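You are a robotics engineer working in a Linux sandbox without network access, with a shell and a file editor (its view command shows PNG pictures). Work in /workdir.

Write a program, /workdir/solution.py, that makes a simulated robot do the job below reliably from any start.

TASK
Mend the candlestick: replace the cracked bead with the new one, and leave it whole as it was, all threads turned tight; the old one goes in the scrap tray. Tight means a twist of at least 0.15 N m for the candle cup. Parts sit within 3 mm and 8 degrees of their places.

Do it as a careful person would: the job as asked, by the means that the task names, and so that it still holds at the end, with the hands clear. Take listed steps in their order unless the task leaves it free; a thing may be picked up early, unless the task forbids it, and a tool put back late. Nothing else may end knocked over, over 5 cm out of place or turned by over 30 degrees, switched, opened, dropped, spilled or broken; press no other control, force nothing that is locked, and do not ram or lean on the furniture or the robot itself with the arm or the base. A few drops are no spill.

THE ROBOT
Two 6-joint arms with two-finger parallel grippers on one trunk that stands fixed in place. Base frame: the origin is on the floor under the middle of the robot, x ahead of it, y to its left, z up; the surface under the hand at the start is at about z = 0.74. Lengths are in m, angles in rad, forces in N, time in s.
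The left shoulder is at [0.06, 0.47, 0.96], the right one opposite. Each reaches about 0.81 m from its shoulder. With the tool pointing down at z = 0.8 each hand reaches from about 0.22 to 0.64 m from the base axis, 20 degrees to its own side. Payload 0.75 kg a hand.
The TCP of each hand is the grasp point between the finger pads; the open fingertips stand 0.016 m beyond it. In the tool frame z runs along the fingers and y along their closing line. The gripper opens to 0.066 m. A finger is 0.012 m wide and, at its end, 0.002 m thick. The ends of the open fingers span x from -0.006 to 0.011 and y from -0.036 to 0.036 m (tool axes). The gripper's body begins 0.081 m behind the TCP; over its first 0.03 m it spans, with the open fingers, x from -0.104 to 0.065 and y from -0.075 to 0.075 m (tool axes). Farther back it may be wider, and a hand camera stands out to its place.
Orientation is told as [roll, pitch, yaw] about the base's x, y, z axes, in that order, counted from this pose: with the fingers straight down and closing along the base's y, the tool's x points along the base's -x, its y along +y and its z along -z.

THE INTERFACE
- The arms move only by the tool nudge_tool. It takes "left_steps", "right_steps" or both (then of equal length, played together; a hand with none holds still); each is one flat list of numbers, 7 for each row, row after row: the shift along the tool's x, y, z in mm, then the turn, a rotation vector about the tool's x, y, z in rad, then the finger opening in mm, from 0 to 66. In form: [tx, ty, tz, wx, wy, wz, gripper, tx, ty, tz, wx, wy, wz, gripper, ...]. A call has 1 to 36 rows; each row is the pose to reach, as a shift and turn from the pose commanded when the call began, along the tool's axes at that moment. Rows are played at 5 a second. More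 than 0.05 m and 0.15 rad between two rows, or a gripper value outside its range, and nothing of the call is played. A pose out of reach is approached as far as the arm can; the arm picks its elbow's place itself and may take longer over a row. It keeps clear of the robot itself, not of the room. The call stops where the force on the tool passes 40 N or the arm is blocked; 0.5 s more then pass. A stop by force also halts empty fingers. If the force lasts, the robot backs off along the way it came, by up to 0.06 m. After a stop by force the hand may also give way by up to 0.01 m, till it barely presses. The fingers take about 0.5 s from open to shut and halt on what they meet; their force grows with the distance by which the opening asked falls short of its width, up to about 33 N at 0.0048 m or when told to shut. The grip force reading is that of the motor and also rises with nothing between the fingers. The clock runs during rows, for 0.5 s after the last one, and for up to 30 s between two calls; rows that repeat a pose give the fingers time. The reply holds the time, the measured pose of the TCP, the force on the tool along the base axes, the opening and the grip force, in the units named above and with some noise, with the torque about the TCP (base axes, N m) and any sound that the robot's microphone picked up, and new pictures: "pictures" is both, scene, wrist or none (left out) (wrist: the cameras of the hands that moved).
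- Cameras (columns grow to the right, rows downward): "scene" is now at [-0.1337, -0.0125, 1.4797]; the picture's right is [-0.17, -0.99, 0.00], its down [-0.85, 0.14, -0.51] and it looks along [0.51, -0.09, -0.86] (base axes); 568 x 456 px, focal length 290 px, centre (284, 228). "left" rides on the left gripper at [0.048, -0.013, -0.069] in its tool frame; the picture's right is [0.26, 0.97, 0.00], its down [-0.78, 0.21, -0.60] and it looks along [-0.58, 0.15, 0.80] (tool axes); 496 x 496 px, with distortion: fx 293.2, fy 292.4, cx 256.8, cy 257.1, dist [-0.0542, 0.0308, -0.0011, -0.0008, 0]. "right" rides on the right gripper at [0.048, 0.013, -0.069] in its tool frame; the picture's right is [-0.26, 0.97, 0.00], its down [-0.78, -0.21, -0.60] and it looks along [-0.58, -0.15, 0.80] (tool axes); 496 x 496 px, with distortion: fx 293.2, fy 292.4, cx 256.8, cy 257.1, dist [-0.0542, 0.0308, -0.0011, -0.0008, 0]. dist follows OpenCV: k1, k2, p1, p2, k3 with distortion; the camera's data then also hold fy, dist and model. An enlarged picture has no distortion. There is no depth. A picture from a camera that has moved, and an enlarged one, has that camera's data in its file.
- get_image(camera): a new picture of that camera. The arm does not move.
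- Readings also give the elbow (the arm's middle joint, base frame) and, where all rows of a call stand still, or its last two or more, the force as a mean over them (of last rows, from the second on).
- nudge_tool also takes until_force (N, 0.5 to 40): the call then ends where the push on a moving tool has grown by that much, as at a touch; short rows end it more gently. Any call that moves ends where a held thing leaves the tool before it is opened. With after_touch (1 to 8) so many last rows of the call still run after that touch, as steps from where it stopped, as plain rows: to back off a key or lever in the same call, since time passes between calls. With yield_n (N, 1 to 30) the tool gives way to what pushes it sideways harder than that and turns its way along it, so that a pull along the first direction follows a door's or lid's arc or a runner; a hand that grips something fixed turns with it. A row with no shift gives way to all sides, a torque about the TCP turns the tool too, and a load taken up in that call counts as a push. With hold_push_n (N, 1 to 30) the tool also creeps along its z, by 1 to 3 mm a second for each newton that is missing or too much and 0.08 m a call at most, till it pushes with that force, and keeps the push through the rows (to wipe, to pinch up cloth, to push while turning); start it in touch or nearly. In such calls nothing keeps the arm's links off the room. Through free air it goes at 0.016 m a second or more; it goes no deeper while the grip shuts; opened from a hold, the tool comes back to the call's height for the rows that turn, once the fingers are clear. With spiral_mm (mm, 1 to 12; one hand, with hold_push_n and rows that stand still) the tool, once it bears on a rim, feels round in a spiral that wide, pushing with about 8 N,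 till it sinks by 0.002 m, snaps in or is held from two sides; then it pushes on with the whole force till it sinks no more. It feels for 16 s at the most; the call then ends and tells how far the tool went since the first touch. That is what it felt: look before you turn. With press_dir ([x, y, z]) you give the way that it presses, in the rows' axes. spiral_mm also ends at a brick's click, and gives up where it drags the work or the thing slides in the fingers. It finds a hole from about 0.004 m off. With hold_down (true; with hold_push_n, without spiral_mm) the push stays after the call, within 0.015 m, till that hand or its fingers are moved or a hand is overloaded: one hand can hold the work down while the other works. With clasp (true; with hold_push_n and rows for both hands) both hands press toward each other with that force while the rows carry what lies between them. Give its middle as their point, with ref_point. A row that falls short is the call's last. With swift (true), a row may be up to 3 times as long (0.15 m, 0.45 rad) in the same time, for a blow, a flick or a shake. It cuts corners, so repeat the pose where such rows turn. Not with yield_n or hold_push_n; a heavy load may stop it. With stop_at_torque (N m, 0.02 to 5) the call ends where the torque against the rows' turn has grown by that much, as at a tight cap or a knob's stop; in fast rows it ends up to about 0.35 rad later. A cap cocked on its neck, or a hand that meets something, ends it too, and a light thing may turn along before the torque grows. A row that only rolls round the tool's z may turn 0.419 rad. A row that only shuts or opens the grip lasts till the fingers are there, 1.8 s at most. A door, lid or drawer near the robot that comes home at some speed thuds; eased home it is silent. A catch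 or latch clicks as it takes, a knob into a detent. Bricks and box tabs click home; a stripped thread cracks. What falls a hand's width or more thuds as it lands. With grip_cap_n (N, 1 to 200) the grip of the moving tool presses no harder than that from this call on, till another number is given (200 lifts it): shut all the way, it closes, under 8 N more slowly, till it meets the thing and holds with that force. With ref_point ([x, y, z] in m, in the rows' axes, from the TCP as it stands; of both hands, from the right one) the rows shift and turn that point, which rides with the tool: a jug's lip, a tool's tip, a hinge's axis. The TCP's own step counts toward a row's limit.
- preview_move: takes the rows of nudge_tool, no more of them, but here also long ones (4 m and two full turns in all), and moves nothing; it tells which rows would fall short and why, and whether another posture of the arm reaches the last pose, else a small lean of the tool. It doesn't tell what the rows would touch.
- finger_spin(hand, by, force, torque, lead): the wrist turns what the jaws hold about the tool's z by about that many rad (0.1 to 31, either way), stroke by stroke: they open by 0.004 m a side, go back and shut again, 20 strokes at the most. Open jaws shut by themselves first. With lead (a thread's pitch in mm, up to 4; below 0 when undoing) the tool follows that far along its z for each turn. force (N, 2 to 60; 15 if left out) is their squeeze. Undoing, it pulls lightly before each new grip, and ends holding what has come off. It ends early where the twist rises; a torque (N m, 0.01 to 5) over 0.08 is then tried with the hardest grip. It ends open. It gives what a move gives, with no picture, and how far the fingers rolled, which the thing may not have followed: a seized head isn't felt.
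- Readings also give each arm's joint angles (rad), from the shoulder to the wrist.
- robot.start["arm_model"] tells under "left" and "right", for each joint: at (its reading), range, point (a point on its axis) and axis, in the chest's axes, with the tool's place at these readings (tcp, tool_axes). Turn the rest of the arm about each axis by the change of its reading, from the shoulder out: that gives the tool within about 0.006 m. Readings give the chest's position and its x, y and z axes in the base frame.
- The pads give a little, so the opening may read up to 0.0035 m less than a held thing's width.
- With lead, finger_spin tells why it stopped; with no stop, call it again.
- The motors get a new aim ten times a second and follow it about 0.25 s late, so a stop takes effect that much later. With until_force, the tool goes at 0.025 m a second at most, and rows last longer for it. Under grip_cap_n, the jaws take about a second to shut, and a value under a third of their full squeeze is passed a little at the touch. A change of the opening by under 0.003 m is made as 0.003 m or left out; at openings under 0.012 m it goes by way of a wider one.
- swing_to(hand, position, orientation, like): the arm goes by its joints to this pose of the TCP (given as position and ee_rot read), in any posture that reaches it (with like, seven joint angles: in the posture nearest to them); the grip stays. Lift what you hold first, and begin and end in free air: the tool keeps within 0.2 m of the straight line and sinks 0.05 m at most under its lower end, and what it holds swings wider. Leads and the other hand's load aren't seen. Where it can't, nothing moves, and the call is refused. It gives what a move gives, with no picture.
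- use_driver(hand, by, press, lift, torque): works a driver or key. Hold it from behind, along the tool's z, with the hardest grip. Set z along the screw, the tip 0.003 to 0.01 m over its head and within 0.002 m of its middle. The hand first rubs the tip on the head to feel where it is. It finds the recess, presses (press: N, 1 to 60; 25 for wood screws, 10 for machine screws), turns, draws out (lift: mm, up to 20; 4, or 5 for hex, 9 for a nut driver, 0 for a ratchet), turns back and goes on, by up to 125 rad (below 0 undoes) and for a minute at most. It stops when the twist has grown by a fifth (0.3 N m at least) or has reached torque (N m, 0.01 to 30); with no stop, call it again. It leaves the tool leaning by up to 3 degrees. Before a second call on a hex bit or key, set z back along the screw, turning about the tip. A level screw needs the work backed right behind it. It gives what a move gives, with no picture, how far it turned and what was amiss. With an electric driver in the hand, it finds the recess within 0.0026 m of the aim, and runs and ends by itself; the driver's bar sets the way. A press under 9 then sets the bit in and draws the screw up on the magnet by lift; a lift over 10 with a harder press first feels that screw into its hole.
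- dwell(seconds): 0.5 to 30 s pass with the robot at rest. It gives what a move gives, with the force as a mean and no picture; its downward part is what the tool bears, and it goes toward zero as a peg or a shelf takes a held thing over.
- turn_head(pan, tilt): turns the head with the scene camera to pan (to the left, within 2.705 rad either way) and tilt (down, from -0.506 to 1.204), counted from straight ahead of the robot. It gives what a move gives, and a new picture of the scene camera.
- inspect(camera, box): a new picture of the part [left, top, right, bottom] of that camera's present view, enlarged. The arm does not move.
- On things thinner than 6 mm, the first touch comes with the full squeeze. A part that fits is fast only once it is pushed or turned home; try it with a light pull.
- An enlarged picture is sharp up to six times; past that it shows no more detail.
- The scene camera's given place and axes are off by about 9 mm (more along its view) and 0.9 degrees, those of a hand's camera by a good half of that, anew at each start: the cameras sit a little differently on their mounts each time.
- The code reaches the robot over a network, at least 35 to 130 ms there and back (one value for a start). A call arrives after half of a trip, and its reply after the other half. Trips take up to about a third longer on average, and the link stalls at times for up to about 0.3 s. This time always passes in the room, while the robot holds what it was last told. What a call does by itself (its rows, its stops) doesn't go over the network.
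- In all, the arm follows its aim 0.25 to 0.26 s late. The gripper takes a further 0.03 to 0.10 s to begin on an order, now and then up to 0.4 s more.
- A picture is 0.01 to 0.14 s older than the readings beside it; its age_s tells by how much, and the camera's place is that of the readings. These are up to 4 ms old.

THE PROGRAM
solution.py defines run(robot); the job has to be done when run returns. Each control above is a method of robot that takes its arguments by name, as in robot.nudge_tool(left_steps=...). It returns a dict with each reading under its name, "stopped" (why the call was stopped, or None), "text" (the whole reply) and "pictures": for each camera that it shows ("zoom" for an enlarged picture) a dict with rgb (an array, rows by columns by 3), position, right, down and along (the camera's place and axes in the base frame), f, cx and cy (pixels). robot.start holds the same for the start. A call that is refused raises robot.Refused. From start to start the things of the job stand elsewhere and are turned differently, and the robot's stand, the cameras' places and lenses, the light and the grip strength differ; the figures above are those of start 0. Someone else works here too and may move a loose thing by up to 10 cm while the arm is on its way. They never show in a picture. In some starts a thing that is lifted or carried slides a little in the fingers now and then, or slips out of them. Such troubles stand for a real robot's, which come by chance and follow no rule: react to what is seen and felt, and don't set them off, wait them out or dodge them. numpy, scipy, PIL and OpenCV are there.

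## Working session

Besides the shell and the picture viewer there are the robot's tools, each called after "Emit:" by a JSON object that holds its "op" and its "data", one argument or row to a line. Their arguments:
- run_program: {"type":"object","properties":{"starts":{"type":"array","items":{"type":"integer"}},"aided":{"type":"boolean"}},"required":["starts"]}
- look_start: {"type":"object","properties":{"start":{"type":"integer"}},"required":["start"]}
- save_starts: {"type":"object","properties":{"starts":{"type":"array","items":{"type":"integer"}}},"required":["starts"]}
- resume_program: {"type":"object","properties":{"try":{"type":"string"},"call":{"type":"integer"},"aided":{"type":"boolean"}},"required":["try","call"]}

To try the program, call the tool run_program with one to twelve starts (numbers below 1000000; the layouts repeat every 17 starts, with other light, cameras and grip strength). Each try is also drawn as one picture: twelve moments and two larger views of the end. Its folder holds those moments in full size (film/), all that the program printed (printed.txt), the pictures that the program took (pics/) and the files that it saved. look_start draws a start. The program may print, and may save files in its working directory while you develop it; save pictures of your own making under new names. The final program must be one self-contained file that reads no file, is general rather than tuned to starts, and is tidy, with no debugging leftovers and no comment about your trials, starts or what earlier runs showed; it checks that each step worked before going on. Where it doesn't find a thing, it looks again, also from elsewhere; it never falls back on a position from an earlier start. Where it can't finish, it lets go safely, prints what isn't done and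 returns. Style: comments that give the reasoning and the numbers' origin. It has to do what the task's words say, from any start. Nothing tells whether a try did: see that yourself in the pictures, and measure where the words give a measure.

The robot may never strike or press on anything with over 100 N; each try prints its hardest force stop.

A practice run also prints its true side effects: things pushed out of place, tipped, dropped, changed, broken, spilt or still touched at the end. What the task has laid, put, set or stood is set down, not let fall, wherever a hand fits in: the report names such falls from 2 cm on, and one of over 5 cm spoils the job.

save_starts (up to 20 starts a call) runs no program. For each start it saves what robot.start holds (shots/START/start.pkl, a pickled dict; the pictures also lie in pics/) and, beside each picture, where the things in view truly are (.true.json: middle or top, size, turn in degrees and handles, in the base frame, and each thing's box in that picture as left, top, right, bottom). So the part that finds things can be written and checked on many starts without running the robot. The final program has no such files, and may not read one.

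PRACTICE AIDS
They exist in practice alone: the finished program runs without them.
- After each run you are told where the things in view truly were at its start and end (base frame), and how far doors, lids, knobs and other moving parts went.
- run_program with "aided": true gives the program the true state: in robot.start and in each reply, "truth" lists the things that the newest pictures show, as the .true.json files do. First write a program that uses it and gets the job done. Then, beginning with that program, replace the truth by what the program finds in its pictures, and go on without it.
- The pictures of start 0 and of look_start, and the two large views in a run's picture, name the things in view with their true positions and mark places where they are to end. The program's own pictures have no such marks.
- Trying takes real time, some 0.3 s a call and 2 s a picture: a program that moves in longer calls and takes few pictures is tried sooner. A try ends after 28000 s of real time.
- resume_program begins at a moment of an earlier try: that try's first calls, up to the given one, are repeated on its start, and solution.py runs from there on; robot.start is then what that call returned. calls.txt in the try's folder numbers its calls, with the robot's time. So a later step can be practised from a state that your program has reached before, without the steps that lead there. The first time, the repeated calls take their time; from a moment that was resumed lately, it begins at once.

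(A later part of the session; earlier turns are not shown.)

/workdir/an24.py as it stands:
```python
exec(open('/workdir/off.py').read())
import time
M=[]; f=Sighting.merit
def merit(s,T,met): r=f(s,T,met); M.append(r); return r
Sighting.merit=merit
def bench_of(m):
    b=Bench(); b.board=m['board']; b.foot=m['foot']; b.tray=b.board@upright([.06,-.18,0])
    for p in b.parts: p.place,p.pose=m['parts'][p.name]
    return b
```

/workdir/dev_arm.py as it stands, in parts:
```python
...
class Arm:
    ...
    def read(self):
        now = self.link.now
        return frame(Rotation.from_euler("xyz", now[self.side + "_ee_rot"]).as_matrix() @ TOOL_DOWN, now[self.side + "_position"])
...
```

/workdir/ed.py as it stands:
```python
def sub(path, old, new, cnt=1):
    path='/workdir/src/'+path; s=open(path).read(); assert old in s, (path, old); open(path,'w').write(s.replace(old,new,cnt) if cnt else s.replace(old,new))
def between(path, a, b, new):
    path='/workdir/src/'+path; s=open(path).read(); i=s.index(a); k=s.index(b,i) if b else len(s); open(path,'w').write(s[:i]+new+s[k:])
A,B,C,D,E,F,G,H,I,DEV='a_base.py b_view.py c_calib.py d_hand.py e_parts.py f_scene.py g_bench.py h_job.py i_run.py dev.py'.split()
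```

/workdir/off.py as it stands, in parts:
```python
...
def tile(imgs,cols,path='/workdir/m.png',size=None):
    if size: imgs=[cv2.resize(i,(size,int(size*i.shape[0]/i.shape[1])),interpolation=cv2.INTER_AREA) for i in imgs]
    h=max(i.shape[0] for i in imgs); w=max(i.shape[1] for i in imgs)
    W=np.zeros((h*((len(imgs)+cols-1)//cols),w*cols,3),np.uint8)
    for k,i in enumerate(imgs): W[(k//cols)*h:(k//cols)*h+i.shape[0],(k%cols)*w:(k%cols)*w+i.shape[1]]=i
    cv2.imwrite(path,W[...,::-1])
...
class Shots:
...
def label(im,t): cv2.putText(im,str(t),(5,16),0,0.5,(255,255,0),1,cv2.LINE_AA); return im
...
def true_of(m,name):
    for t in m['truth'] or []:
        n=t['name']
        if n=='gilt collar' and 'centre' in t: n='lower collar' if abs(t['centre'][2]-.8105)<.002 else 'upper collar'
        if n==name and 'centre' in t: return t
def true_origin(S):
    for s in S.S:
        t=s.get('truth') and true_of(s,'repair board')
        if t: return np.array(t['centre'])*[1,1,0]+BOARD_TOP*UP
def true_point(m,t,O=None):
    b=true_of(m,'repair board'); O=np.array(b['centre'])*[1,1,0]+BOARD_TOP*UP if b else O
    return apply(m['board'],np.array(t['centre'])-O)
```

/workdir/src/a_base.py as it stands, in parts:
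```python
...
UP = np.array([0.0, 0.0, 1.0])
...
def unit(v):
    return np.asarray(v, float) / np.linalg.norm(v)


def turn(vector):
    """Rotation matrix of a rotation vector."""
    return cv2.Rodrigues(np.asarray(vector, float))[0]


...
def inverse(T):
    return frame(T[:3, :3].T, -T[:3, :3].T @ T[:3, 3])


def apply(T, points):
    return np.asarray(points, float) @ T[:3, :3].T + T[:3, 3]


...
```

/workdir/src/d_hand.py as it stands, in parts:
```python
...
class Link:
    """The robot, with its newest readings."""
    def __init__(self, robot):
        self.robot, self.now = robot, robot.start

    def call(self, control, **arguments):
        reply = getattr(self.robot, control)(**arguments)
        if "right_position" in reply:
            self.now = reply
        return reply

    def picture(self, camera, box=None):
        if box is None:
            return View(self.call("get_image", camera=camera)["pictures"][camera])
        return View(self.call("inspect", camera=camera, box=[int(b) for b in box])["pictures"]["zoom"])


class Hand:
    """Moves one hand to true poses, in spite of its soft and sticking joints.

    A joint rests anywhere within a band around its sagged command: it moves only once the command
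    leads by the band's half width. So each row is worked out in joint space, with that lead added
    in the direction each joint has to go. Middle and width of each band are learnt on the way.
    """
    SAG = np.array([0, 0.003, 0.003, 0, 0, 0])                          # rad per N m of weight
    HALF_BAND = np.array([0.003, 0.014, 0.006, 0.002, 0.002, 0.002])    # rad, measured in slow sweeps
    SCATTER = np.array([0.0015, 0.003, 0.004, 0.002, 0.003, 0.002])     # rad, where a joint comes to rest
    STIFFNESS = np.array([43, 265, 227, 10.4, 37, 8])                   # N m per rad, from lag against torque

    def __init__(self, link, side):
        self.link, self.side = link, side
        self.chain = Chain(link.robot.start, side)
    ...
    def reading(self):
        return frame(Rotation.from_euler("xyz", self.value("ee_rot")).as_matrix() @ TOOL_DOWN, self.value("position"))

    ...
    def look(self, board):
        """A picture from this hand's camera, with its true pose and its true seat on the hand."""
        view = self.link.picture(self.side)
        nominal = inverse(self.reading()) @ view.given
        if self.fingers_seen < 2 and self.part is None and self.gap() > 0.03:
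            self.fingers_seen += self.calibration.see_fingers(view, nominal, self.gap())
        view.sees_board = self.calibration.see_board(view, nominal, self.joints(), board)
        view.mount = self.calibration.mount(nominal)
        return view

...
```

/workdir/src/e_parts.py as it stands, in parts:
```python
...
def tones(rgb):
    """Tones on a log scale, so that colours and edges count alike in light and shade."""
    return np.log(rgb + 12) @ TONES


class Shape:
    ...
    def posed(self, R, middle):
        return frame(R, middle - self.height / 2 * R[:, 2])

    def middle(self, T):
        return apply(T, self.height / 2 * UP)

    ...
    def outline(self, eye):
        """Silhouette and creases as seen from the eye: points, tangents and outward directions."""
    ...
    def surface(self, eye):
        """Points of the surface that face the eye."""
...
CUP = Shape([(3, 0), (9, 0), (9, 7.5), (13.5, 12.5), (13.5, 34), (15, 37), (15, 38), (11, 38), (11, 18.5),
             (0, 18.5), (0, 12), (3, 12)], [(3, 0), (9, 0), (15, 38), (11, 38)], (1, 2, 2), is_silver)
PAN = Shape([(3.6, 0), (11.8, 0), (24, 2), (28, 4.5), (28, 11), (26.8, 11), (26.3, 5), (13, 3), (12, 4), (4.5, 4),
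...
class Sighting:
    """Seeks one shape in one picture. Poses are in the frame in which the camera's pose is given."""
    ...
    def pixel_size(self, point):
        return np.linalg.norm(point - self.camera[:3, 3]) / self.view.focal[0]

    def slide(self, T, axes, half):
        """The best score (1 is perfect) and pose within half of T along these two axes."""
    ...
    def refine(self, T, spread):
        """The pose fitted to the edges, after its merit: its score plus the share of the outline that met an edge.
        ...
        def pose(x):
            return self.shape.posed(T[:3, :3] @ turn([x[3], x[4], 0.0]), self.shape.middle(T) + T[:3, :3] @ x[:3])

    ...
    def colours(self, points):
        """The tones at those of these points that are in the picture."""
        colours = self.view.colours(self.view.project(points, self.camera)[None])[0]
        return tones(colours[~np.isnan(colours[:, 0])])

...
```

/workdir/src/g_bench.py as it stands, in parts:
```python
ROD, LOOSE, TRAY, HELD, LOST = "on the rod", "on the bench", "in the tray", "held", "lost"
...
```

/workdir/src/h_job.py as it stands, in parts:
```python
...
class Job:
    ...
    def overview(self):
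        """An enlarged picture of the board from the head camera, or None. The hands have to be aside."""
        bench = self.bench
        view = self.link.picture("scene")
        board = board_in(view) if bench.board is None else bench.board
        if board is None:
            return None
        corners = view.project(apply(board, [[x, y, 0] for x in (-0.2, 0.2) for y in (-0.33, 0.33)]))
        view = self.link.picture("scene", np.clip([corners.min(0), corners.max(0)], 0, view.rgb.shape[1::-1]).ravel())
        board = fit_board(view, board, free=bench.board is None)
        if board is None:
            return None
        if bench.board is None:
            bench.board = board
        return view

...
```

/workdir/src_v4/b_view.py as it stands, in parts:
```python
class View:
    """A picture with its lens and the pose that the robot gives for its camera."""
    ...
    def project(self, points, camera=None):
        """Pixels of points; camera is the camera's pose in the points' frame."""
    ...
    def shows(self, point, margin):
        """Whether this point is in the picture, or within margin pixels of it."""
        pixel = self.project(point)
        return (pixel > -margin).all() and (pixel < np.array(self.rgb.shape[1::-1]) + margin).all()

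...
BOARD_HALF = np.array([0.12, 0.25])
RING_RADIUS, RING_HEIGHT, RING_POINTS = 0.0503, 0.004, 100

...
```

```bash
cd /workdir; for r in 022_start1 025_start27 025_start33 029_start35 029_start44; do echo "== $r $(grep END runs/$r/log.txt)"; grep -B7 -A12 "held thing left" runs/$r/log.txt | grep "held thing\|> set_down\|> thread\|> pick\|< look\|< move\|spot" | sed 's/  */ /g' | cut -c1-290 | awk '/held thing/{c=3; print prev2; print prev; print; next} c>0{print; c--} {prev2=prev; prev=$0}' ; done; grep END runs/02[1-5]*/log.txt
```

```text
== 022_start1 END 445 974.9 real 2319 cpu 75

 > thread (right, upper collar, T[-0.7 -0.6 89. ]z[-0. 0. 1.]) #213 t=510.6
 !! call 214 nudge_tool stopped in row 11 (right hand): the held thing left the tool; the commanded pose is now the measured one ['stopped in row 11 (right hand): the held thing left the tool; the commanded pose is now the measured one']

 > thread (right, upper collar, T[-0.7 -0.6 89. ]z[-0. 0. 1.]) #213 t=510.6
 < move RAISED Setback: the right arm stopped short (stopped in row 11 (right hand): the held thing left the tool; the commanded pose is now the measured one)

 > thread (right, upper collar, T[-0.7 -0.6 89. ]z[-0. 0. 1.]) #213 t=510.6
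 < travel RAISED Setback: the right arm stopped short (stopped in row 11 (right hand): the held thing left the tool; the commanded pose is now the measured one)

 > thread (right, upper collar, T[-0.7 -0.6 89. ]z[-0. 0. 1.]) #213 t=510.6
 < thread RAISED Setback: the right arm stopped short (stopped in row 11 (right hand): the held thing left the tool; the commanded pose is now the measured one)

 > thread (right, upper collar, T[-0.7 -0.6 89. ]z[-0. 0. 1.]) #213 t=510.6
 < put RAISED Setback: the right arm stopped short (stopped in row 11 (right hand): the held thing left the tool; the commanded pose is now the measured one)
 < move r #217 to [-67.3 -95.2 170. ] miss 1.1 1.1 0.007 F [3.7, 4.6, 1.5] gap 0.0415 gf 0.1
 < look shot 50 board True fingers 2 tcp [-66.2 -95.5 171.1] gap 0.0415 | foot [-1. -1. 56.] y-91.0 t0 | cup [ -74. -144. 19.] y21.0 t0 | pan [ -80. -211. 5.] y-85.0 t0 | collar [-17. -83. 4.] y166.0 t180 | cracked [ 57. -181. 17.] y-145.0 t0 | new [-1. -1. 76.] y-15.0 t0
 > pick (right, T[-393.8 43.9 -732.8]z[-0.3 0. -0.96], T[-16.2 -84.2 19.7]z[-0.04 0.29 -0.96], upper collar) #218 t=520.3
== 025_start27 END 382 811.8 real 1886 cpu 104
 < look shot 23 board True fingers 2 tcp [ 3.2 2. 140.4] gap 0.0555 | foot [ 1. -1. 56.] y-89.0 t0 | cup [ -72. -123. 19.] y2.0 t0 | pan [ 2. -1. 128.] y-89.0 t0 | collar [ 1. -2. 93.] y-89.0 t0 | cracked [ 1. -2. 76.] y-89.0 t0 | new [114. 131. 13.] y160.0 t0
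 > set_down (right, drip pan, T[ -60. -210. 0.]z[0. 0. 1.]) #106 t=230.3 r=590
 !! call 107 nudge_tool stopped in row 8 (right hand): the held thing left the tool; the commanded pose is now the measured one ['stopped in row 8 (right hand): the held thing left the tool; the commanded pose is now the measured one']
 < look shot 23 board True fingers 2 tcp [ 3.2 2. 140.4] gap 0.0555 | foot [ 1. -1. 56.] y-89.0 t0 | cup [ -72. -123. 19.] y2.0 t0 | pan [ 2. -1. 128.] y-89.0 t0 | collar [ 1. -2. 93.] y-89.0 t0 | cracked [ 1. -2. 76.] y-89.0 t0 | new [114. 131. 13.] y160.0 t0
 > set_down (right, drip pan, T[ -60. -210. 0.]z[0. 0. 1.]) #106 t=230.3 r=590
 < play RAISED Setback: the right arm stopped short (stopped in row 8 (right hand): the held thing left the tool; the commanded pose is now the measured one)
 < look shot 23 board True fingers 2 tcp [ 3.2 2. 140.4] gap 0.0555 | foot [ 1. -1. 56.] y-89.0 t0 | cup [ -72. -123. 19.] y2.0 t0 | pan [ 2. -1. 128.] y-89.0 t0 | collar [ 1. -2. 93.] y-89.0 t0 | cracked [ 1. -2. 76.] y-89.0 t0 | new [114. 131. 13.] y160.0 t0
 > set_down (right, drip pan, T[ -60. -210. 0.]z[0. 0. 1.]) #106 t=230.3 r=590
 < travel RAISED Setback: the right arm stopped short (stopped in row 8 (right hand): the held thing left the tool; the commanded pose is now the measured one)
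 < look shot 23 board True fingers 2 tcp [ 3.2 2. 140.4] gap 0.0555 | foot [ 1. -1. 56.] y-89.0 t0 | cup [ -72. -123. 19.] y2.0 t0 | pan [ 2. -1. 128.] y-89.0 t0 | collar [ 1. -2. 93.] y-89.0 t0 | cracked [ 1. -2. 76.] y-89.0 t0 | new [114. 131. 13.] y160.0 t0
 > set_down (right, drip pan, T[ -60. -210. 0.]z[0. 0. 1.]) #106 t=230.3 r=590
 < set_down RAISED Setback: the right arm stopped short (stopped in row 8 (right hand): the held thing left the tool; the commanded pose is now the measured one)
 < look shot 23 board True fingers 2 tcp [ 3.2 2. 140.4] gap 0.0555 | foot [ 1. -1. 56.] y-89.0 t0 | cup [ -72. -123. 19.] y2.0 t0 | pan [ 2. -1. 128.] y-89.0 t0 | collar [ 1. -2. 93.] y-89.0 t0 | cracked [ 1. -2. 76.] y-89.0 t0 | new [114. 131. 13.] y160.0 t0
 > set_down (right, drip pan, T[ -60. -210. 0.]z[0. 0. 1.]) #106 t=230.3 r=590
 < put RAISED Setback: the right arm stopped short (stopped in row 8 (right hand): the held thing left the tool; the commanded pose is now the measured one)
 < look shot 24 board True fingers 2 tcp [ -62.9 -170.8 170.9] gap 0.066 | foot [ 1. -1. 56.] y-89.0 t0 | cup [ -72. -123. 19.] y2.0 t0 | pan [ -1. -95. 5.] y-98.0 t0 | collar [ 1. -2. 93.] y-89.0 t0 | cracked [ 1. -2. 76.] y-89.0 t0 | new [114. 131. 13.] y160.0 t0
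 > pick (right, H[ 3. 0. 18.]z[ 0. 0. -1.], T[ 2.1 2.2 107. ]z[ 0. 0. -1.], upper collar) #111 t=238.7 r=607
== 025_start33 END 286 573.0 real 1382 cpu 56
 < move r #283 to [ 0.2 0.8 133.5] miss 1.5 -1.8 0.005 F [-2.1, -2.3, -1.0] gap 0.0419 gf 0.1 tq -0.01
 < move r #284 to [ 0.2 0.8 133.5] miss 1.2 1.2 0.002 F [-0.6, -1.0, -1.4] gap 0.0419 gf 0.0 tq 0.03
 !! call 286 nudge_tool stopped in row 18 (right hand): the held thing left the tool; the commanded pose is now the measured one ['stopped in row 18 (right hand): the held thing left the tool; the commanded pose is now the measured one']
 < move r #283 to [ 0.2 0.8 133.5] miss 1.5 -1.8 0.005 F [-2.1, -2.3, -1.0] gap 0.0419 gf 0.1 tq -0.01
 < move r #284 to [ 0.2 0.8 133.5] miss 1.2 1.2 0.002 F [-0.6, -1.0, -1.4] gap 0.0419 gf 0.0 tq 0.03
 < play RAISED Setback: the right arm stopped short (stopped in row 18 (right hand): the held thing left the tool; the commanded pose is now the measured one)
 < move r #283 to [ 0.2 0.8 133.5] miss 1.5 -1.8 0.005 F [-2.1, -2.3, -1.0] gap 0.0419 gf 0.1 tq -0.01
 < move r #284 to [ 0.2 0.8 133.5] miss 1.2 1.2 0.002 F [-0.6, -1.0, -1.4] gap 0.0419 gf 0.0 tq 0.03
 < move RAISED Setback: the right arm stopped short (stopped in row 18 (right hand): the held thing left the tool; the commanded pose is now the measured one)
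 < move r #283 to [ 0.2 0.8 133.5] miss 1.5 -1.8 0.005 F [-2.1, -2.3, -1.0] gap 0.0419 gf 0.1 tq -0.01
 < move r #284 to [ 0.2 0.8 133.5] miss 1.2 1.2 0.002 F [-0.6, -1.0, -1.4] gap 0.0419 gf 0.0 tq 0.03
 < spin_cup RAISED Setback: the right arm stopped short (stopped in row 18 (right hand): the held thing left the tool; the commanded pose is now the measured one)
 < move r #283 to [ 0.2 0.8 133.5] miss 1.5 -1.8 0.005 F [-2.1, -2.3, -1.0] gap 0.0419 gf 0.1 tq -0.01
 < move r #284 to [ 0.2 0.8 133.5] miss 1.2 1.2 0.002 F [-0.6, -1.0, -1.4] gap 0.0419 gf 0.0 tq 0.03
 < tighten RAISED Setback: the right arm stopped short (stopped in row 18 (right hand): the held thing left the tool; the commanded pose is now the measured one)
== 029_start35 END 385 835.0 real 1473 cpu 135
 < move r #252 to [ -91.3 -164.1 17.9] miss 0.9 -0.1 0.003 F [-0.6, -0.1, -0.2] gap 0.0418 gf 0.0
 < look shot 66 board False fingers 2 tcp [ -92.2 -164.4 17.7] gap 0.0418 | foot [ 1. 0. 56.] y-91.0 t0 | cup [-50. -65. 19.] y25.0 t0 | pan [ -38. -105. 5.] y171.0 t0 | collar [ -94. -166. 4.] y30.0 t0 | cracked [ 66. -168. 17.] y-166.0 t0 | new [ 1. 0. 76.] y-6.0 t0
 !! call 255 nudge_tool stopped in row 8 (right hand): the held thing left the tool; the commanded pose is now the measured one ['stopped in row 8 (right hand): the held thing left the tool; the commanded pose is now the measured one']
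 < move r #252 to [ -91.3 -164.1 17.9] miss 0.9 -0.1 0.003 F [-0.6, -0.1, -0.2] gap 0.0418 gf 0.0
 < look shot 66 board False fingers 2 tcp [ -92.2 -164.4 17.7] gap 0.0418 | foot [ 1. 0. 56.] y-91.0 t0 | cup [-50. -65. 19.] y25.0 t0 | pan [ -38. -105. 5.] y171.0 t0 | collar [ -94. -166. 4.] y30.0 t0 | cracked [ 66. -168. 17.] y-166.0 t0 | new [ 1. 0. 76.] y-6.0 t0
 < play RAISED Setback: the right arm stopped short (stopped in row 8 (right hand): the held thing left the tool; the commanded pose is now the measured one)
 < move r #252 to [ -91.3 -164.1 17.9] miss 0.9 -0.1 0.003 F [-0.6, -0.1, -0.2] gap 0.0418 gf 0.0
 < look shot 66 board False fingers 2 tcp [ -92.2 -164.4 17.7] gap 0.0418 | foot [ 1. 0. 56.] y-91.0 t0 | cup [-50. -65. 19.] y25.0 t0 | pan [ -38. -105. 5.] y171.0 t0 | collar [ -94. -166. 4.] y30.0 t0 | cracked [ 66. -168. 17.] y-166.0 t0 | new [ 1. 0. 76.] y-6.0 t0
 < move RAISED Setback: the right arm stopped short (stopped in row 8 (right hand): the held thing left the tool; the commanded pose is now the measured one)
 < move r #252 to [ -91.3 -164.1 17.9] miss 0.9 -0.1 0.003 F [-0.6, -0.1, -0.2] gap 0.0418 gf 0.0
 < look shot 66 board False fingers 2 tcp [ -92.2 -164.4 17.7] gap 0.0418 | foot [ 1. 0. 56.] y-91.0 t0 | cup [-50. -65. 19.] y25.0 t0 | pan [ -38. -105. 5.] y171.0 t0 | collar [ -94. -166. 4.] y30.0 t0 | cracked [ 66. -168. 17.] y-166.0 t0 | new [ 1. 0. 76.] y-6.0 t0
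 < pick RAISED Setback: the right arm stopped short (stopped in row 8 (right hand): the held thing left the tool; the commanded pose is now the measured one)
 < move r #257 to [ -92. -164.4 70. ] miss 0.3 -1.9 0.003 F [1.0, 0.5, -2.4] gap 0.0418 gf 0.0
 < look shot 67 board False fingers 2 tcp [-153.3 -166.6 172. ] gap 0.0418 | foot [ 1. 0. 56.] y-91.0 t0 | cup [-50. -65. 19.] y25.0 t0 | pan [ -38. -105. 5.] y171.0 t0 | collar [ -92. -167. 4.] y30.0 t0 | cracked [ 66. -168. 17.] y-166.0 t0 | new [ 1. 0. 76.] y-6.0 t0
 < spot upper collar r 0.15 n 14 mid [ -91.5 -167.1 4.4] axis [0. 0. 1.] merits [1.69 1.69 1.68 1.68] cpu 1.3
== 029_start44 END 206 515.4 real 827 cpu 129
 < look shot 33 board True fingers 2 tcp [ 0.4 -0.1 140.6] gap 0.0551 | foot [-1. 0. 56.] y-90.0 t0 | cup [ -47. -101. 14.] y-162.0 t90 | pan [ -2. -2. 126.] y-90.0 t0 | collar [-1. 0. 93.] y-90.0 t0 | cracked [-1. 0. 76.] y-90.0 t0 | new [114. 131. 13.] y160.0 t0
 > set_down (right, drip pan, T[ -80. -130. 0.]z[-0. 0. 1.]) #125 t=336.8 r=607
 !! call 126 nudge_tool stopped in row 9 (right hand): the held thing left the tool; the commanded pose is now the measured one ['heard: thud', 'stopped in row 9 (right hand): the held thing left the tool; the commanded pose is now the measured one']
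 < look shot 33 board True fingers 2 tcp [ 0.4 -0.1 140.6] gap 0.0551 | foot [-1. 0. 56.] y-90.0 t0 | cup [ -47. -101. 14.] y-162.0 t90 | pan [ -2. -2. 126.] y-90.0 t0 | collar [-1. 0. 93.] y-90.0 t0 | cracked [-1. 0. 76.] y-90.0 t0 | new [114. 131. 13.] y160.0 t0
 > set_down (right, drip pan, T[ -80. -130. 0.]z[-0. 0. 1.]) #125 t=336.8 r=607
 < play RAISED Setback: the right arm stopped short (stopped in row 9 (right hand): the held thing left the tool; the commanded pose is now the measured one)
 < look shot 33 board True fingers 2 tcp [ 0.4 -0.1 140.6] gap 0.0551 | foot [-1. 0. 56.] y-90.0 t0 | cup [ -47. -101. 14.] y-162.0 t90 | pan [ -2. -2. 126.] y-90.0 t0 | collar [-1. 0. 93.] y-90.0 t0 | cracked [-1. 0. 76.] y-90.0 t0 | new [114. 131. 13.] y160.0 t0
 > set_down (right, drip pan, T[ -80. -130. 0.]z[-0. 0. 1.]) #125 t=336.8 r=607
 < travel RAISED Setback: the right arm stopped short (stopped in row 9 (right hand): the held thing left the tool; the commanded pose is now the measured one)
 < look shot 33 board True fingers 2 tcp [ 0.4 -0.1 140.6] gap 0.0551 | foot [-1. 0. 56.] y-90.0 t0 | cup [ -47. -101. 14.] y-162.0 t90 | pan [ -2. -2. 126.] y-90.0 t0 | collar [-1. 0. 93.] y-90.0 t0 | cracked [-1. 0. 76.] y-90.0 t0 | new [114. 131. 13.] y160.0 t0
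 > set_down (right, drip pan, T[ -80. -130. 0.]z[-0. 0. 1.]) #125 t=336.8 r=607
 < set_down RAISED Setback: the right arm stopped short (stopped in row 9 (right hand): the held thing left the tool; the commanded pose is now the measured one)
 < look shot 33 board True fingers 2 tcp [ 0.4 -0.1 140.6] gap 0.0551 | foot [-1. 0. 56.] y-90.0 t0 | cup [ -47. -101. 14.] y-162.0 t90 | pan [ -2. -2. 126.] y-90.0 t0 | collar [-1. 0. 93.] y-90.0 t0 | cracked [-1. 0. 76.] y-90.0 t0 | new [114. 131. 13.] y160.0 t0
 > set_down (right, drip pan, T[ -80. -130. 0.]z[-0. 0. 1.]) #125 t=336.8 r=607
 < put RAISED Setback: the right arm stopped short (stopped in row 9 (right hand): the held thing left the tool; the commanded pose is now the measured one)
 < look shot 34 board True fingers 2 tcp [-79.2 -56.3 168.5] gap 0.066 | foot [-1. 0. 56.] y-90.0 t0 | cup [ -47. -101. 14.] y-162.0 t90 | pan [-10. -49. 11.] y-108.0 t19 | collar [-1. 0. 93.] y-90.0 t0 | cracked [-1. 0. 76.] y-90.0 t0 | new [114. 131. 13.] y160.0 t0
 < spot drip pan r 0.15 n 14 mid [-10.6 -49.8 11.7] axis [-0.13 -0.32 0.94] merits [1.37 1.35 1.35 1.35] cpu 16.3
 < look shot 35 board True fingers 2 tcp [-52.4 -94. 151.7] gap 0.066 | foot [-1. 0. 56.] y-90.0 t0 | cup [ -47. -101. 14.] y-162.0 t90 | pan [-10. -49. 11.] y-108.0 t19 | collar [-1. 0. 93.] y-90.0 t0 | cracked [-1. 0. 76.] y-90.0 t0 | new [114. 131. 13.] y160.0 t0
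 < spot candle cup r 0.11 n 1 mid [50. 89.3 14.3] axis [-0.91 0.41 -0.02] merits [1.22 1.19 1.17 1.13]
 > set_down (right, upper collar, T[ -74.9 -124.9 0. ]z[-0. 0. 1.]) #146 t=389.4 r=682
 !! call 147 nudge_tool stopped in row 6 (right hand): the held thing left the tool; the commanded pose is now the measured one ['stopped in row 6 (right hand): the held thing left the tool; the commanded pose is now the measured one']
 < spot candle cup r 0.11 n 1 mid [50. 89.3 14.3] axis [-0.91 0.41 -0.02] merits [1.22 1.19 1.17 1.13]
 > set_down (right, upper collar, T[ -74.9 -124.9 0. ]z[-0. 0. 1.]) #146 t=389.4 r=682
 < play RAISED Setback: the right arm stopped short (stopped in row 6 (right hand): the held thing left the tool; the commanded pose is now the measured one)
 < spot candle cup r 0.11 n 1 mid [50. 89.3 14.3] axis [-0.91 0.41 -0.02] merits [1.22 1.19 1.17 1.13]
 > set_down (right, upper collar, T[ -74.9 -124.9 0. ]z[-0. 0. 1.]) #146 t=389.4 r=682
 < travel RAISED Setback: the right arm stopped short (stopped in row 6 (right hand): the held thing left the tool; the commanded pose is now the measured one)
 < spot candle cup r 0.11 n 1 mid [50. 89.3 14.3] axis [-0.91 0.41 -0.02] merits [1.22 1.19 1.17 1.13]
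 > set_down (right, upper collar, T[ -74.9 -124.9 0. ]z[-0. 0. 1.]) #146 t=389.4 r=682
 < set_down RAISED Setback: the right arm stopped short (stopped in row 6 (right hand): the held thing left the tool; the commanded pose is now the measured one)
 < spot candle cup r 0.11 n 1 mid [50. 89.3 14.3] axis [-0.91 0.41 -0.02] merits [1.22 1.19 1.17 1.13]
 > set_down (right, upper collar, T[ -74.9 -124.9 0. ]z[-0. 0. 1.]) #146 t=389.4 r=682
 < put RAISED Setback: the right arm stopped short (stopped in row 6 (right hand): the held thing left the tool; the commanded pose is now the measured one)
 < move r #149 to [-18.8 -22.7 160. ] miss 1.3 -3.7 0.010 F [-1.9, -2.3, -2.5] gap 0.0418 gf 0.0
 < look shot 41 board True fingers 2 tcp [-58. -64.5 172.3] gap 0.0418 | foot [-1. 0. 56.] y-90.0 t0 | cup [ -47. -101. 14.] y-162.0 t90 | pan [-10. -51. 10.] y-109.0 t18 | collar [-65. -65. 4.] y-2.0 t0 | cracked [-1. 0. 76.] y-90.0 t0 | new [114. 131. 13.] y160.0 t0
 < spot upper collar r 0.15 n 14 mid [-65. -64.9 4.5] axis [ 0. 0. -1.] merits [1.86 1.86 1.86 1.86] cpu 2.2
runs/022_start1/log.txt:END 445 974.9 real 2319 cpu 75
runs/024_start7/log.txt:END 17 12.9 real 27 cpu 1
runs/025_start17/log.txt:END 137 327.2 real 953 cpu 20
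runs/025_start26/log.txt:END 307 618.0 real 1503 cpu 63
runs/025_start27/log.txt:END 382 811.8 real 1886 cpu 104
runs/025_start33/log.txt:END 286 573.0 real 1382 cpu 56
```

```bash
cd /workdir; cp -r src src_v5; cat > t.py <<'EOF'
exec(open('/workdir/an24.py').read())
def region(s,T):
    eye=apply(inverse(T),s.camera[:3,3]); sh=s.shape
    inside=s.colours(apply(T,sh.surface(eye)))
    px=s.view.project(apply(T,sh.outline(eye)[0]),s.camera)
    hull=cv2.convexHull(px.astype(np.float32))[:,0]; mid=hull.mean(0)
    k=np.linspace(0,len(hull),40,endpoint=False)
    L=np.r_[0,np.cumsum(np.linalg.norm(np.roll(hull,-1,0)-hull,axis=1))]; u=np.linspace(0,L[-1],40,endpoint=False); H=np.vstack([hull,hull[:1]])
    ring=np.c_[np.interp(u,L,H[:,0]),np.interp(u,L,H[:,1])]
    d=ring-mid; ring=ring+d/np.linalg.norm(d,axis=1)[:,None]*0.004/s.pixel_size(T[:3,3])
    out=tones(s.view.colours(ring[None])[0]); out=out[~np.isnan(out[:,0])]
    med=np.median(inside,0)
    din=np.linalg.norm((inside-med)[:,1:],axis=1); dout=np.linalg.norm((out-med)[:,1:],axis=1)
    return np.round(med,2), round(float(sh.fits_colour(*inside.T).mean()),2), np.round(np.percentile(din,[50,75]),2), np.round(np.percentile(dout,[10,25,50]),2), np.round(np.median(out,0),2)
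for run,ks in (('029_start37',(99,108,109)),('029_start44',(18,19,27,34,41))):
    S=Shots(run); O=true_origin(S)
    for k in ks:
        v=S[k]; m=v.meta; t=true_of(m,'candle cup'); mid=true_point(m,t,O)
        if not v.shows(mid,-10): print(k,'out'); continue
        s=Sighting(v,v.pose,CUP); res=[]
        for a in range(12):
            R=turn(2*np.pi*a/12*UP)@turn([0,np.pi/2,0])
            sc,p=s.slide(CUP.posed(R,mid),np.eye(3)[:2],0.008)
            res.append(s.refine(p,[0.003,0.003,0.003,0.15,0.15]))
        mer,p=max(res,key=lambda r:r[0])
        print('true ',run[-2:],k,round(mer,2),*region(s,p))
def P(m,mid,ax):
    z=unit(ax); x=unit(np.cross(UP,z)); return CUP.posed(np.c_[x,np.cross(z,x),z],apply(m['board'],np.array(mid)/1000))
for run,k,mid,ax in (('029_start37',99,(65.7,-124.2,14),(.48,.88,-.06)),('029_start37',108,(9.7,48.8,20.4),(-.85,.53,0)),('029_start37',112,(-7.8,31.3,24.9),(-.89,-.47,0)),('029_start44',18,(-10.6,-22.9,21.8),(-.94,.34,-.05)),('029_start44',30,(-46.5,-12.5,22.2),(-.89,.46,-.02))):
    v=Shots(run)[k]; s=Sighting(v,v.pose,CUP); print('false',run[-2:],k,*region(s,P(v.meta,mid,ax)))
EOF
python3 t.py
```

```text
true  37 99 1.36 [4.5  0.   0.01] 1.0 [0.03 0.05] [0.08 0.08 0.09] [ 4.35 -0.08 -0.01]
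true  37 108 1.31 [4.53 0.01 0.01] 1.0 [0.03 0.05] [0.08 0.09 0.1 ] [ 4.04 -0.09 -0.01]
true  37 109 1.24 [4.57 0.01 0.02] 1.0 [0.03 0.04] [0.08 0.09 0.1 ] [ 4.31 -0.09 -0.01]
true  44 18 1.25 [4.54 0.01 0.08] 1.0 [0.04 0.05] [0.09 0.09 0.1 ] [ 4.39 -0.08  0.04]
true  44 19 1.4 [4.53 0.02 0.07] 1.0 [0.04 0.05] [0.1  0.1  0.11] [ 4.21 -0.08  0.04]
true  44 27 1.2 [ 4.31 -0.    0.05] 0.96 [0.05 0.09] [0.06 0.06 0.07] [ 4.34 -0.07  0.05]
true  44 34 0.96 [4.74 0.01 0.06] 1.0 [0.03 0.04] [0.07 0.08 0.08] [ 4.42 -0.08  0.05]
true  44 41 1.07 [4.53 0.02 0.06] 1.0 [0.08 0.1 ] [0.05 0.08 0.1 ] [ 4.34 -0.08  0.05]
false 37 99 [3.45 0.06 0.1 ] 1.0 [0.03 0.07] [0.01 0.02 0.05] [3.46 0.05 0.06]
false 37 108 [ 4.43 -0.07 -0.01] 0.93 [0.03 0.06] [0.03 0.06 0.09] [ 4.43 -0.    0.01]
false 37 112 [ 4.91 -0.07 -0.05] 1.0 [0.03 0.06] [0.01 0.02 0.08] [ 4.8  -0.04 -0.  ]
false 44 18 [5.11 0.02 0.05] 1.0 [0.03 0.03] [0.02 0.03 0.04] [4.69 0.04 0.08]
false 44 30 [4.6  0.04 0.06] 0.84 [0.12 0.14] [0.04 0.05 0.07] [4.58 0.01 0.01]
```

```bash
cd /workdir; cat > t.py <<'EOF'
exec(open('/workdir/an24.py').read())
def board_tone(v,board):
    pts=apply(board,[[x,y,0] for x in np.linspace(-.11,.11,23) for y in np.linspace(-.24,.24,49)])
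    c=v.colours(v.project(pts)[None])[0]; c=c[~np.isnan(c[:,0])]; c=c[c.mean(1)>45]
    return np.median(tones(c),0)
ims=[]
for run,ks in (('029_start37',(99,108,30)),('029_start44',(18,34,41)),('029_start35',(20,30,66)),('025_start27',(24,30,50))):
    S=Shots(run)
    for k in ks:
        v=S[k]; b=board_tone(v,v.meta['board']); print(run[-2:],k,v.meta.get('side'),b)
        t=tones(cv2.GaussianBlur(v.rgb,(0,0),1.0))-b
        mask=(t[...,1]>0.045)&(t[...,1]<0.2)&(np.abs(t[...,2])<0.15)&(t[...,0]>-0.35)
        im=(255*(v.rgb/255)**0.7).astype(np.uint8); im[mask]=im[mask]//2+np.array([0,0,127],np.uint8)
        ims.append(label(cv2.resize(im,(400,400),interpolation=cv2.INTER_AREA),f"{run[-2:]} {k}"))
tile(ims,4)
for d in sorted(glob.glob('/workdir/runs/02[135]_*')):
    try:
        S=Shots(os.path.basename(d)); r={}
        for k,s in enumerate(S.S[:10]):
            if s.get('side') and s['side'] not in r: r[s['side']]=np.round(board_tone(S[k],s['board']),2)
        print(d[-10:],r)
    except Exception as e: pass
EOF
python3 t.py
```

```text
37 99 right [ 4.461  -0.0901 -0.0093]
37 108 right [ 4.4298 -0.0849 -0.0078]
37 30 right [ 4.5138 -0.091  -0.0088]
44 18 right [ 4.5594 -0.0797  0.0486]
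44 34 right [ 4.5495 -0.0794  0.0515]
44 41 right [ 4.5521 -0.0782  0.051 ]
35 20 None [ 4.6168 -0.085  -0.0226]
35 30 right [ 4.625  -0.0931 -0.0242]
35 66 right [ 4.6559 -0.0809 -0.0238]
27 24 right [ 4.5497 -0.1017 -0.0096]
27 30 right [ 4.6905 -0.0988 -0.0087]
27 50 left [ 4.4431 -0.0613  0.0237]
21_start16 {}
021_start7 {}
021_start9 {}
25_start17 {'right': array([ 4.52, -0.07,  0.04], dtype=float32), 'left': array([4.44, 0.03, 0.13], dtype=float32)}
25_start26 {'right': array([ 4.5 , -0.06,  0.01], dtype=float32), 'left': array([ 4.51, -0.07, -0.  ], dtype=float32)}
25_start27 {'right': array([ 4.46, -0.1 , -0.01], dtype=float32), 'left': array([ 4.65, -0.08,  0.01], dtype=float32)}
25_start33 {'right': array([ 4.57, -0.08,  0.02], dtype=float32), 'left': array([ 4.73, -0.18, -0.09], dtype=float32)}
```

View /workdir/m.png

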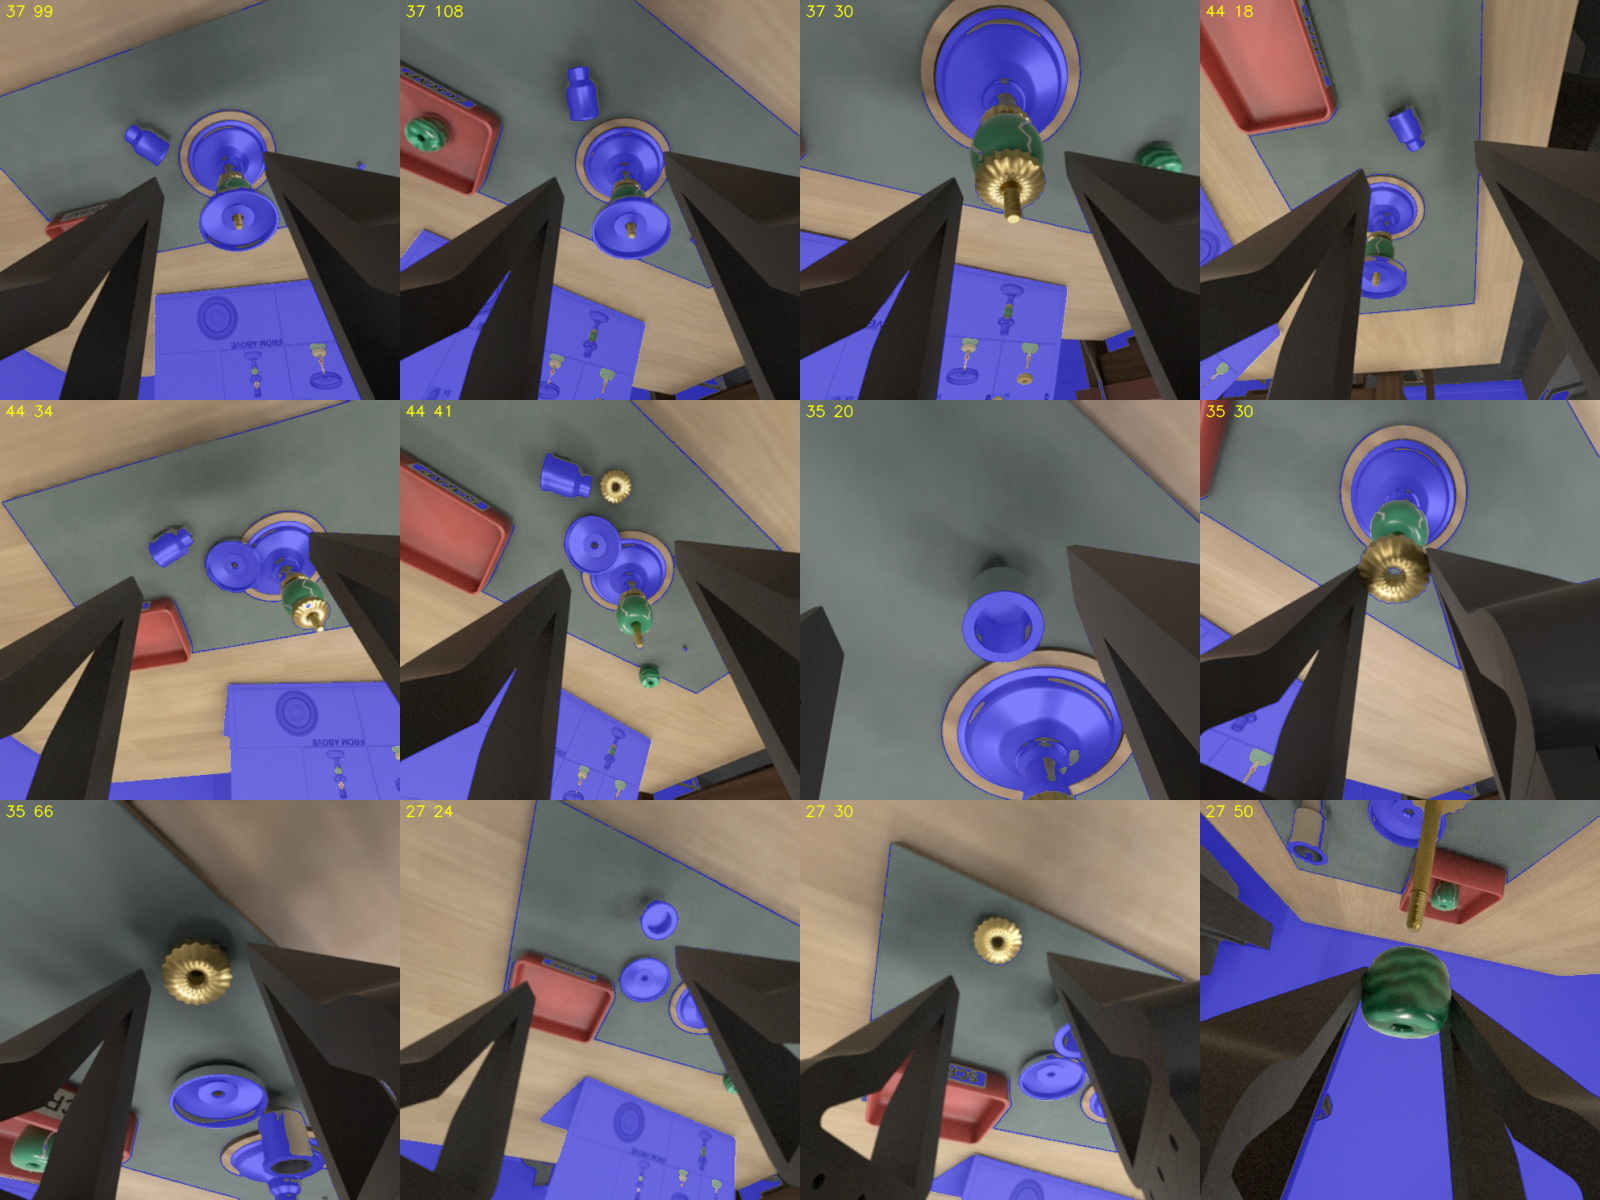

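```bash
cd /workdir; grep -n "doesn't go down" runs/029_start35/log.txt | grep "< thread"; for n in $(grep -n "< thread RAISED.*doesn't go down" runs/029_start35/log.txt | cut -d: -f1); do sed -n "$((n-14)),$((n))p" runs/029_start35/log.txt | sed 's/  */ /g; s/| cup.*| collar/| collar/; s/| cracked[^|]*//; s/merits.*//' | cut -c1-200; echo; done
```

```text
305:       < thread RAISED Setback: it doesn't go down over the rod
377:       < thread RAISED Setback: it doesn't go down over the rod
 < travel l #171 to [ -0.8 0.3 146.1] miss 2.3 1.5 0.006 F [2.2, -4.0, 0.2] gap 0.0307 gf 12.6 twist 0.07 q [1.02 0.76 0.96 0.03 1.09 0.1 ]
 < look shot 46 board True fingers 1 tcp [ -1.9 -2.5 146.8] gap 0.0307 | foot [ 1. -1. 56.] y-91.0 t0 | collar [248. -76. -8.] y-35.0 t0 | new [ 0. -3. 138.] y-6.0 t0
 < see_held held mid [0.3 0.8 9.4] axis [-0.296 0.001 -0.955] world mid [ 0.2 -4.1 137.7] 
 < move l #173 to [ -1.4 0.8 139.1] miss 1.2 -3.9 0.006 F [1.4, -2.2, -2.2] gap 0.0307 gf 12.7
 < move l #174 to [ -1.4 0.8 139.1] miss 0.9 -1.1 0.006 F [2.6, -3.9, 0.2] gap 0.0307 gf 13.1
 < move l #175 to [ -1.4 0.8 139.1] miss 1.1 -3.0 0.008 F [5.3, -7.7, -0.9] gap 0.0307 gf 12.8
 < move l #176 to [ -1.4 0.8 139.1] miss 1.1 -2.2 0.005 F [2.8, -3.6, -1.7] gap 0.0307 gf 12.7
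 < move l #177 to [ -1.4 0.8 139.1] miss 0.9 -1.4 0.002 F [2.7, -4.3, -2.8] gap 0.0307 gf 13.0
 < move l #178 to [ -1.4 0.8 139.1] miss 1.5 -1.4 0.006 F [1.2, -2.8, -1.4] gap 0.0307 gf 12.9
 < move l #179 to [ -1.4 0.8 139.1] miss 1.3 0.5 0.005 F [-1.7, 1.8, -1.2] gap 0.0307 gf 12.5
 < move l #180 to [ -1.4 0.8 139.1] miss 1.0 0.1 0.005 F [3.7, -4.7, -0.4] gap 0.0307 gf 12.7
 < move l #181 to [ -1.4 0.8 125.1] miss 0.1 3.3 0.004 F [-3.7, 5.6, -2.2] gap 0.0307 gf 13.2
 < look shot 47 board True fingers 1 tcp [ -1.2 0.9 128.5] gap 0.0307 | foot [ 1. -1. 56.] y-91.0 t0 | collar [248. -76. -8.] y-35.0 t0 | new [ 0. 0. 120.] y-6.0 t0
 < see_held held mid [0.8 0.5 8.5] axis [-0.296 0.001 -0.955] world mid [ 0.3 -0.2 120.2] 
 < thread RAISED Setback: it doesn't go down over the rod

 < travel r #219 to [ -6.6 -2.7 145.1] miss 3.2 -4.4 0.009 F [0.4, 0.5, -1.3] gap 0.026 gf 12.5 twist -0.60 q [ 1.05 0.42 1.68 -0.58 0.7 1.25] cpu 1.2
 < look shot 56 board True fingers 2 tcp [ -6.7 -5.5 140.6] gap 0.026 | foot [ 1. -1. 56.] y-91.0 t0 | collar [ 0. -3. 125.] y-58.0 t1 | new [ 1. 0. 76.] y-6.0 t0
 < see_held held mid [ 2.3 -0.2 16.8] axis [-0.562 0.002 -0.827] world mid [ 0.4 -3.4 125.4] 
 < move r #221 to [ -5.7 -2.7 136.7] miss 1.9 -2.2 0.010 F [-1.3, -1.2, 0.5] gap 0.026 gf 12.7
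 < move r #222 to [ -5.7 -2.7 136.7] miss 0.9 0.9 0.006 F [0.5, 1.2, -1.8] gap 0.026 gf 12.7
 < move r #223 to [ -5.7 -2.7 136.7] miss 0.9 -2.3 0.008 F [-2.2, -3.7, -1.4] gap 0.026 gf 12.7
 < move r #224 to [ -5.7 -2.7 136.7] miss 0.9 0.6 0.005 F [-0.2, -1.0, -1.0] gap 0.026 gf 12.4
 < move r #225 to [ -5.7 -2.7 136.7] miss 0.8 0.8 0.003 F [0.7, 0.5, -0.8] gap 0.026 gf 12.2
 < move r #226 to [ -5.7 -2.7 136.7] miss 1.2 0.1 0.004 F [-0.3, -1.3, -0.8] gap 0.026 gf 12.2
 < move r #227 to [ -5.7 -2.7 136.7] miss 1.9 0.1 0.002 F [0.0, -1.1, -1.0] gap 0.026 gf 13.1
 < move r #228 to [ -5.7 -2.7 136.7] miss 1.0 0.1 0.005 F [0.6, -0.6, -1.7] gap 0.026 gf 12.7
 < move r #229 to [ -5.7 -2.7 122.7] miss 2.8 5.2 0.015 F [-0.6, -1.1, 3.4] gap 0.026 gf 12.7
 < look shot 57 board True fingers 2 tcp [ -3.6 -0.9 128. ] gap 0.026 | foot [ 1. 0. 56.] y-91.0 t0 | collar [ 3. 1. 113.] y-60.0 t10 | new [ 1. 0. 76.] y-6.0 t0
 < see_held held mid [ 2. -0.7 17.1] axis [-0.705 0.013 -0.709] world mid [ 4.3 1.1 112.7] 
 < thread RAISED Setback: it doesn't go down over the rod
```

```bash
cd /workdir; cat > t.py <<'EOF'
exec(open('/workdir/ed.py').read())
sub(D,'''        self.robot, self.now = robot, robot.start

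''','''        self.robot, self.now = robot, robot.start
        self.gains = {}     # for each camera, the factors on red, green and blue that undo its colour cast

''')
between(D,'    def picture(self','class Hand','''    def picture(self, camera, box=None):
        if box is None:
            view = View(self.call("get_image", camera=camera)["pictures"][camera])
        else:
            view = View(self.call("inspect", camera=camera, box=[int(b) for b in box])["pictures"]["zoom"])
        view.rgb = view.rgb * self.gains.get(camera, 1)
        return view

    def balance(self, camera, view, board):
        """Learn a camera's colour cast from the first picture of the board, whose hue is known."""
        if camera not in self.gains:
            grid = np.stack(np.meshgrid(*[np.linspace(-half, half, 30) for half in BOARD_HALF], [0.0]), -1)
            colours = view.colours(view.project(apply(board, grid[:, :, 0]))).reshape(-1, 3)
            colours = colours[colours.mean(1) > 45]     # neither outside the picture nor on the black fingers
            if len(colours) > 150:
                self.gains[camera] = BOARD_HUE / np.median(colours / colours.mean(1)[:, None], 0)
                view.rgb = view.rgb * self.gains[camera]


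''')
sub(D,'''        nominal = inverse(self.reading()) @ view.given
''','''        self.link.balance(self.side, view, board)
        nominal = inverse(self.reading()) @ view.given
''')
sub(C,'''RING_RADIUS, RING_HEIGHT''','''BOARD_HUE = np.array([0.953, 1.051, 0.996], np.float32)     # red, green and blue over their mean
RING_RADIUS, RING_HEIGHT''')
sub(H,'''        if board is None:
            return None
        corners''','''        if board is None:
            return None
        self.link.balance("scene", view, board)
        corners''')
sub(E,'[(3, 0), (9, 0), (15, 38), (11, 38)], (1, 2, 2), is_silver)','[(3, 0), (9, 0), (9, 7.5), (13.5, 12.5), (15, 38), (11, 38)],\n            (1, 2, 2), is_silver)')
EOF
python3 t.py; cat >> an24.py <<'EOF'
class Balanced(Shots):
    def __init__(s,n):
        Shots.__init__(s,n); s.link=Link.__new__(Link); s.link.gains={}; s.O=true_origin(s)
        for k,m in enumerate(s.S[:12]):
            if m.get('side'): s.link.balance(m['side'],Shots.__getitem__(s,k),m['board'])
        s.link.balance('scene',Shots.__getitem__(s,0),s.S[1]['board'])
    def __getitem__(s,k):
        v=Shots.__getitem__(s,k); j=k
        while s.S[j]['tag'].startswith('zoom'): j-=1
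        v.rgb=v.rgb*s.link.gains.get(s.S[j].get('side','scene'),1); v.base=s.S[j]; return v
RUNS=['025_start17','025_start26','025_start27','025_start33','029_start35','029_start37','029_start41','029_start44']
EOF
cat > t.py <<'EOF'
exec(open('/workdir/an24.py').read())
import collections
def strict(light,red,yellow): return (red>-0.04)&(red<0.13)&(np.abs(yellow)<0.16)&(light>4.1)
R=collections.defaultdict(list)
for run in RUNS:
    S=Balanced(run); print(run,{k:np.round(g,2) for k,g in S.link.gains.items()})
    for k,m in enumerate(S.S):
        if 'parts' not in m: continue
        v=S[k]; b=bench_of(m)
        for p in (b.cup,b.pan):
            if p.place==HELD and m['part']==p.name: T=m['tool']@m['held']
            elif p.place in (LOOSE,TRAY) or (p.place==ROD and (p is b.cup or b.cup.place!=ROD)): T=p.pose
            else: continue
            t=true_of(m,p.name)
            if not t or np.linalg.norm(true_point(m,t,S.O)-p.shape.middle(T))>0.004 or not v.shows(p.shape.middle(T),-30): continue
            s=Sighting.__new__(Sighting); s.view,s.camera,s.shape=v,v.pose,p.shape
            c=s.colours(apply(T,p.shape.surface(apply(inverse(T),v.pose[:3,3]))))
            R[p.name,p.place].append((strict(*c.T).mean(),*np.median(c,0),run[-2:],k))
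for key,r in R.items():
    a=np.array([x[:4] for x in r]); print(key,len(r),'share',np.percentile(a[:,0],[0,5,25,50]).round(2),'light',np.percentile(a[:,1],[0,5,95]).round(2),'red',np.percentile(a[:,2],[0,5,95,100]).round(2),'yel',np.percentile(a[:,3],[0,5,95,100]).round(2),[x[4:] for x in sorted(r)[:4]])
EOF
python3 t.py
```

```text
Traceback (most recent call last):
  File "/workdir/t.py", line 32, in <module>
    sub(C,'''RING_RADIUS, RING_HEIGHT''','''BOARD_HUE = np.array([0.953, 1.051, 0.996], np.float32)     # red, green and blue over their mean
    ~~~^^^^^^^^^^^^^^^^^^^^^^^^^^^^^^^^^^^^^^^^^^^^^^^^^^^^^^^^^^^^^^^^^^^^^^^^^^^^^^^^^^^^^^^^^^^^^^^^^^^^^^^^^^^^^^^^^^^^^^^^^^^^^^^^^^^^^^
  File "<string>", line 2, in sub
AssertionError: ('/workdir/src/c_calib.py', 'RING_RADIUS, RING_HEIGHT')
Traceback (most recent call last):
  File "/workdir/t.py", line 6, in <module>
    S=Balanced(run); print(run,{k:np.round(g,2) for k,g in S.link.gains.items()})
  File "<string>", line 14, in __init__
  File "/workdir/src/d_hand.py", line 39, in balance
    self.gains[camera] = BOARD_HUE / np.median(colours / colours.mean(1)[:, None], 0)
                         ^^^^^^^^^
NameError: name 'BOARD_HUE' is not defined. Did you mean: 'BOARD_HALF'?
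```

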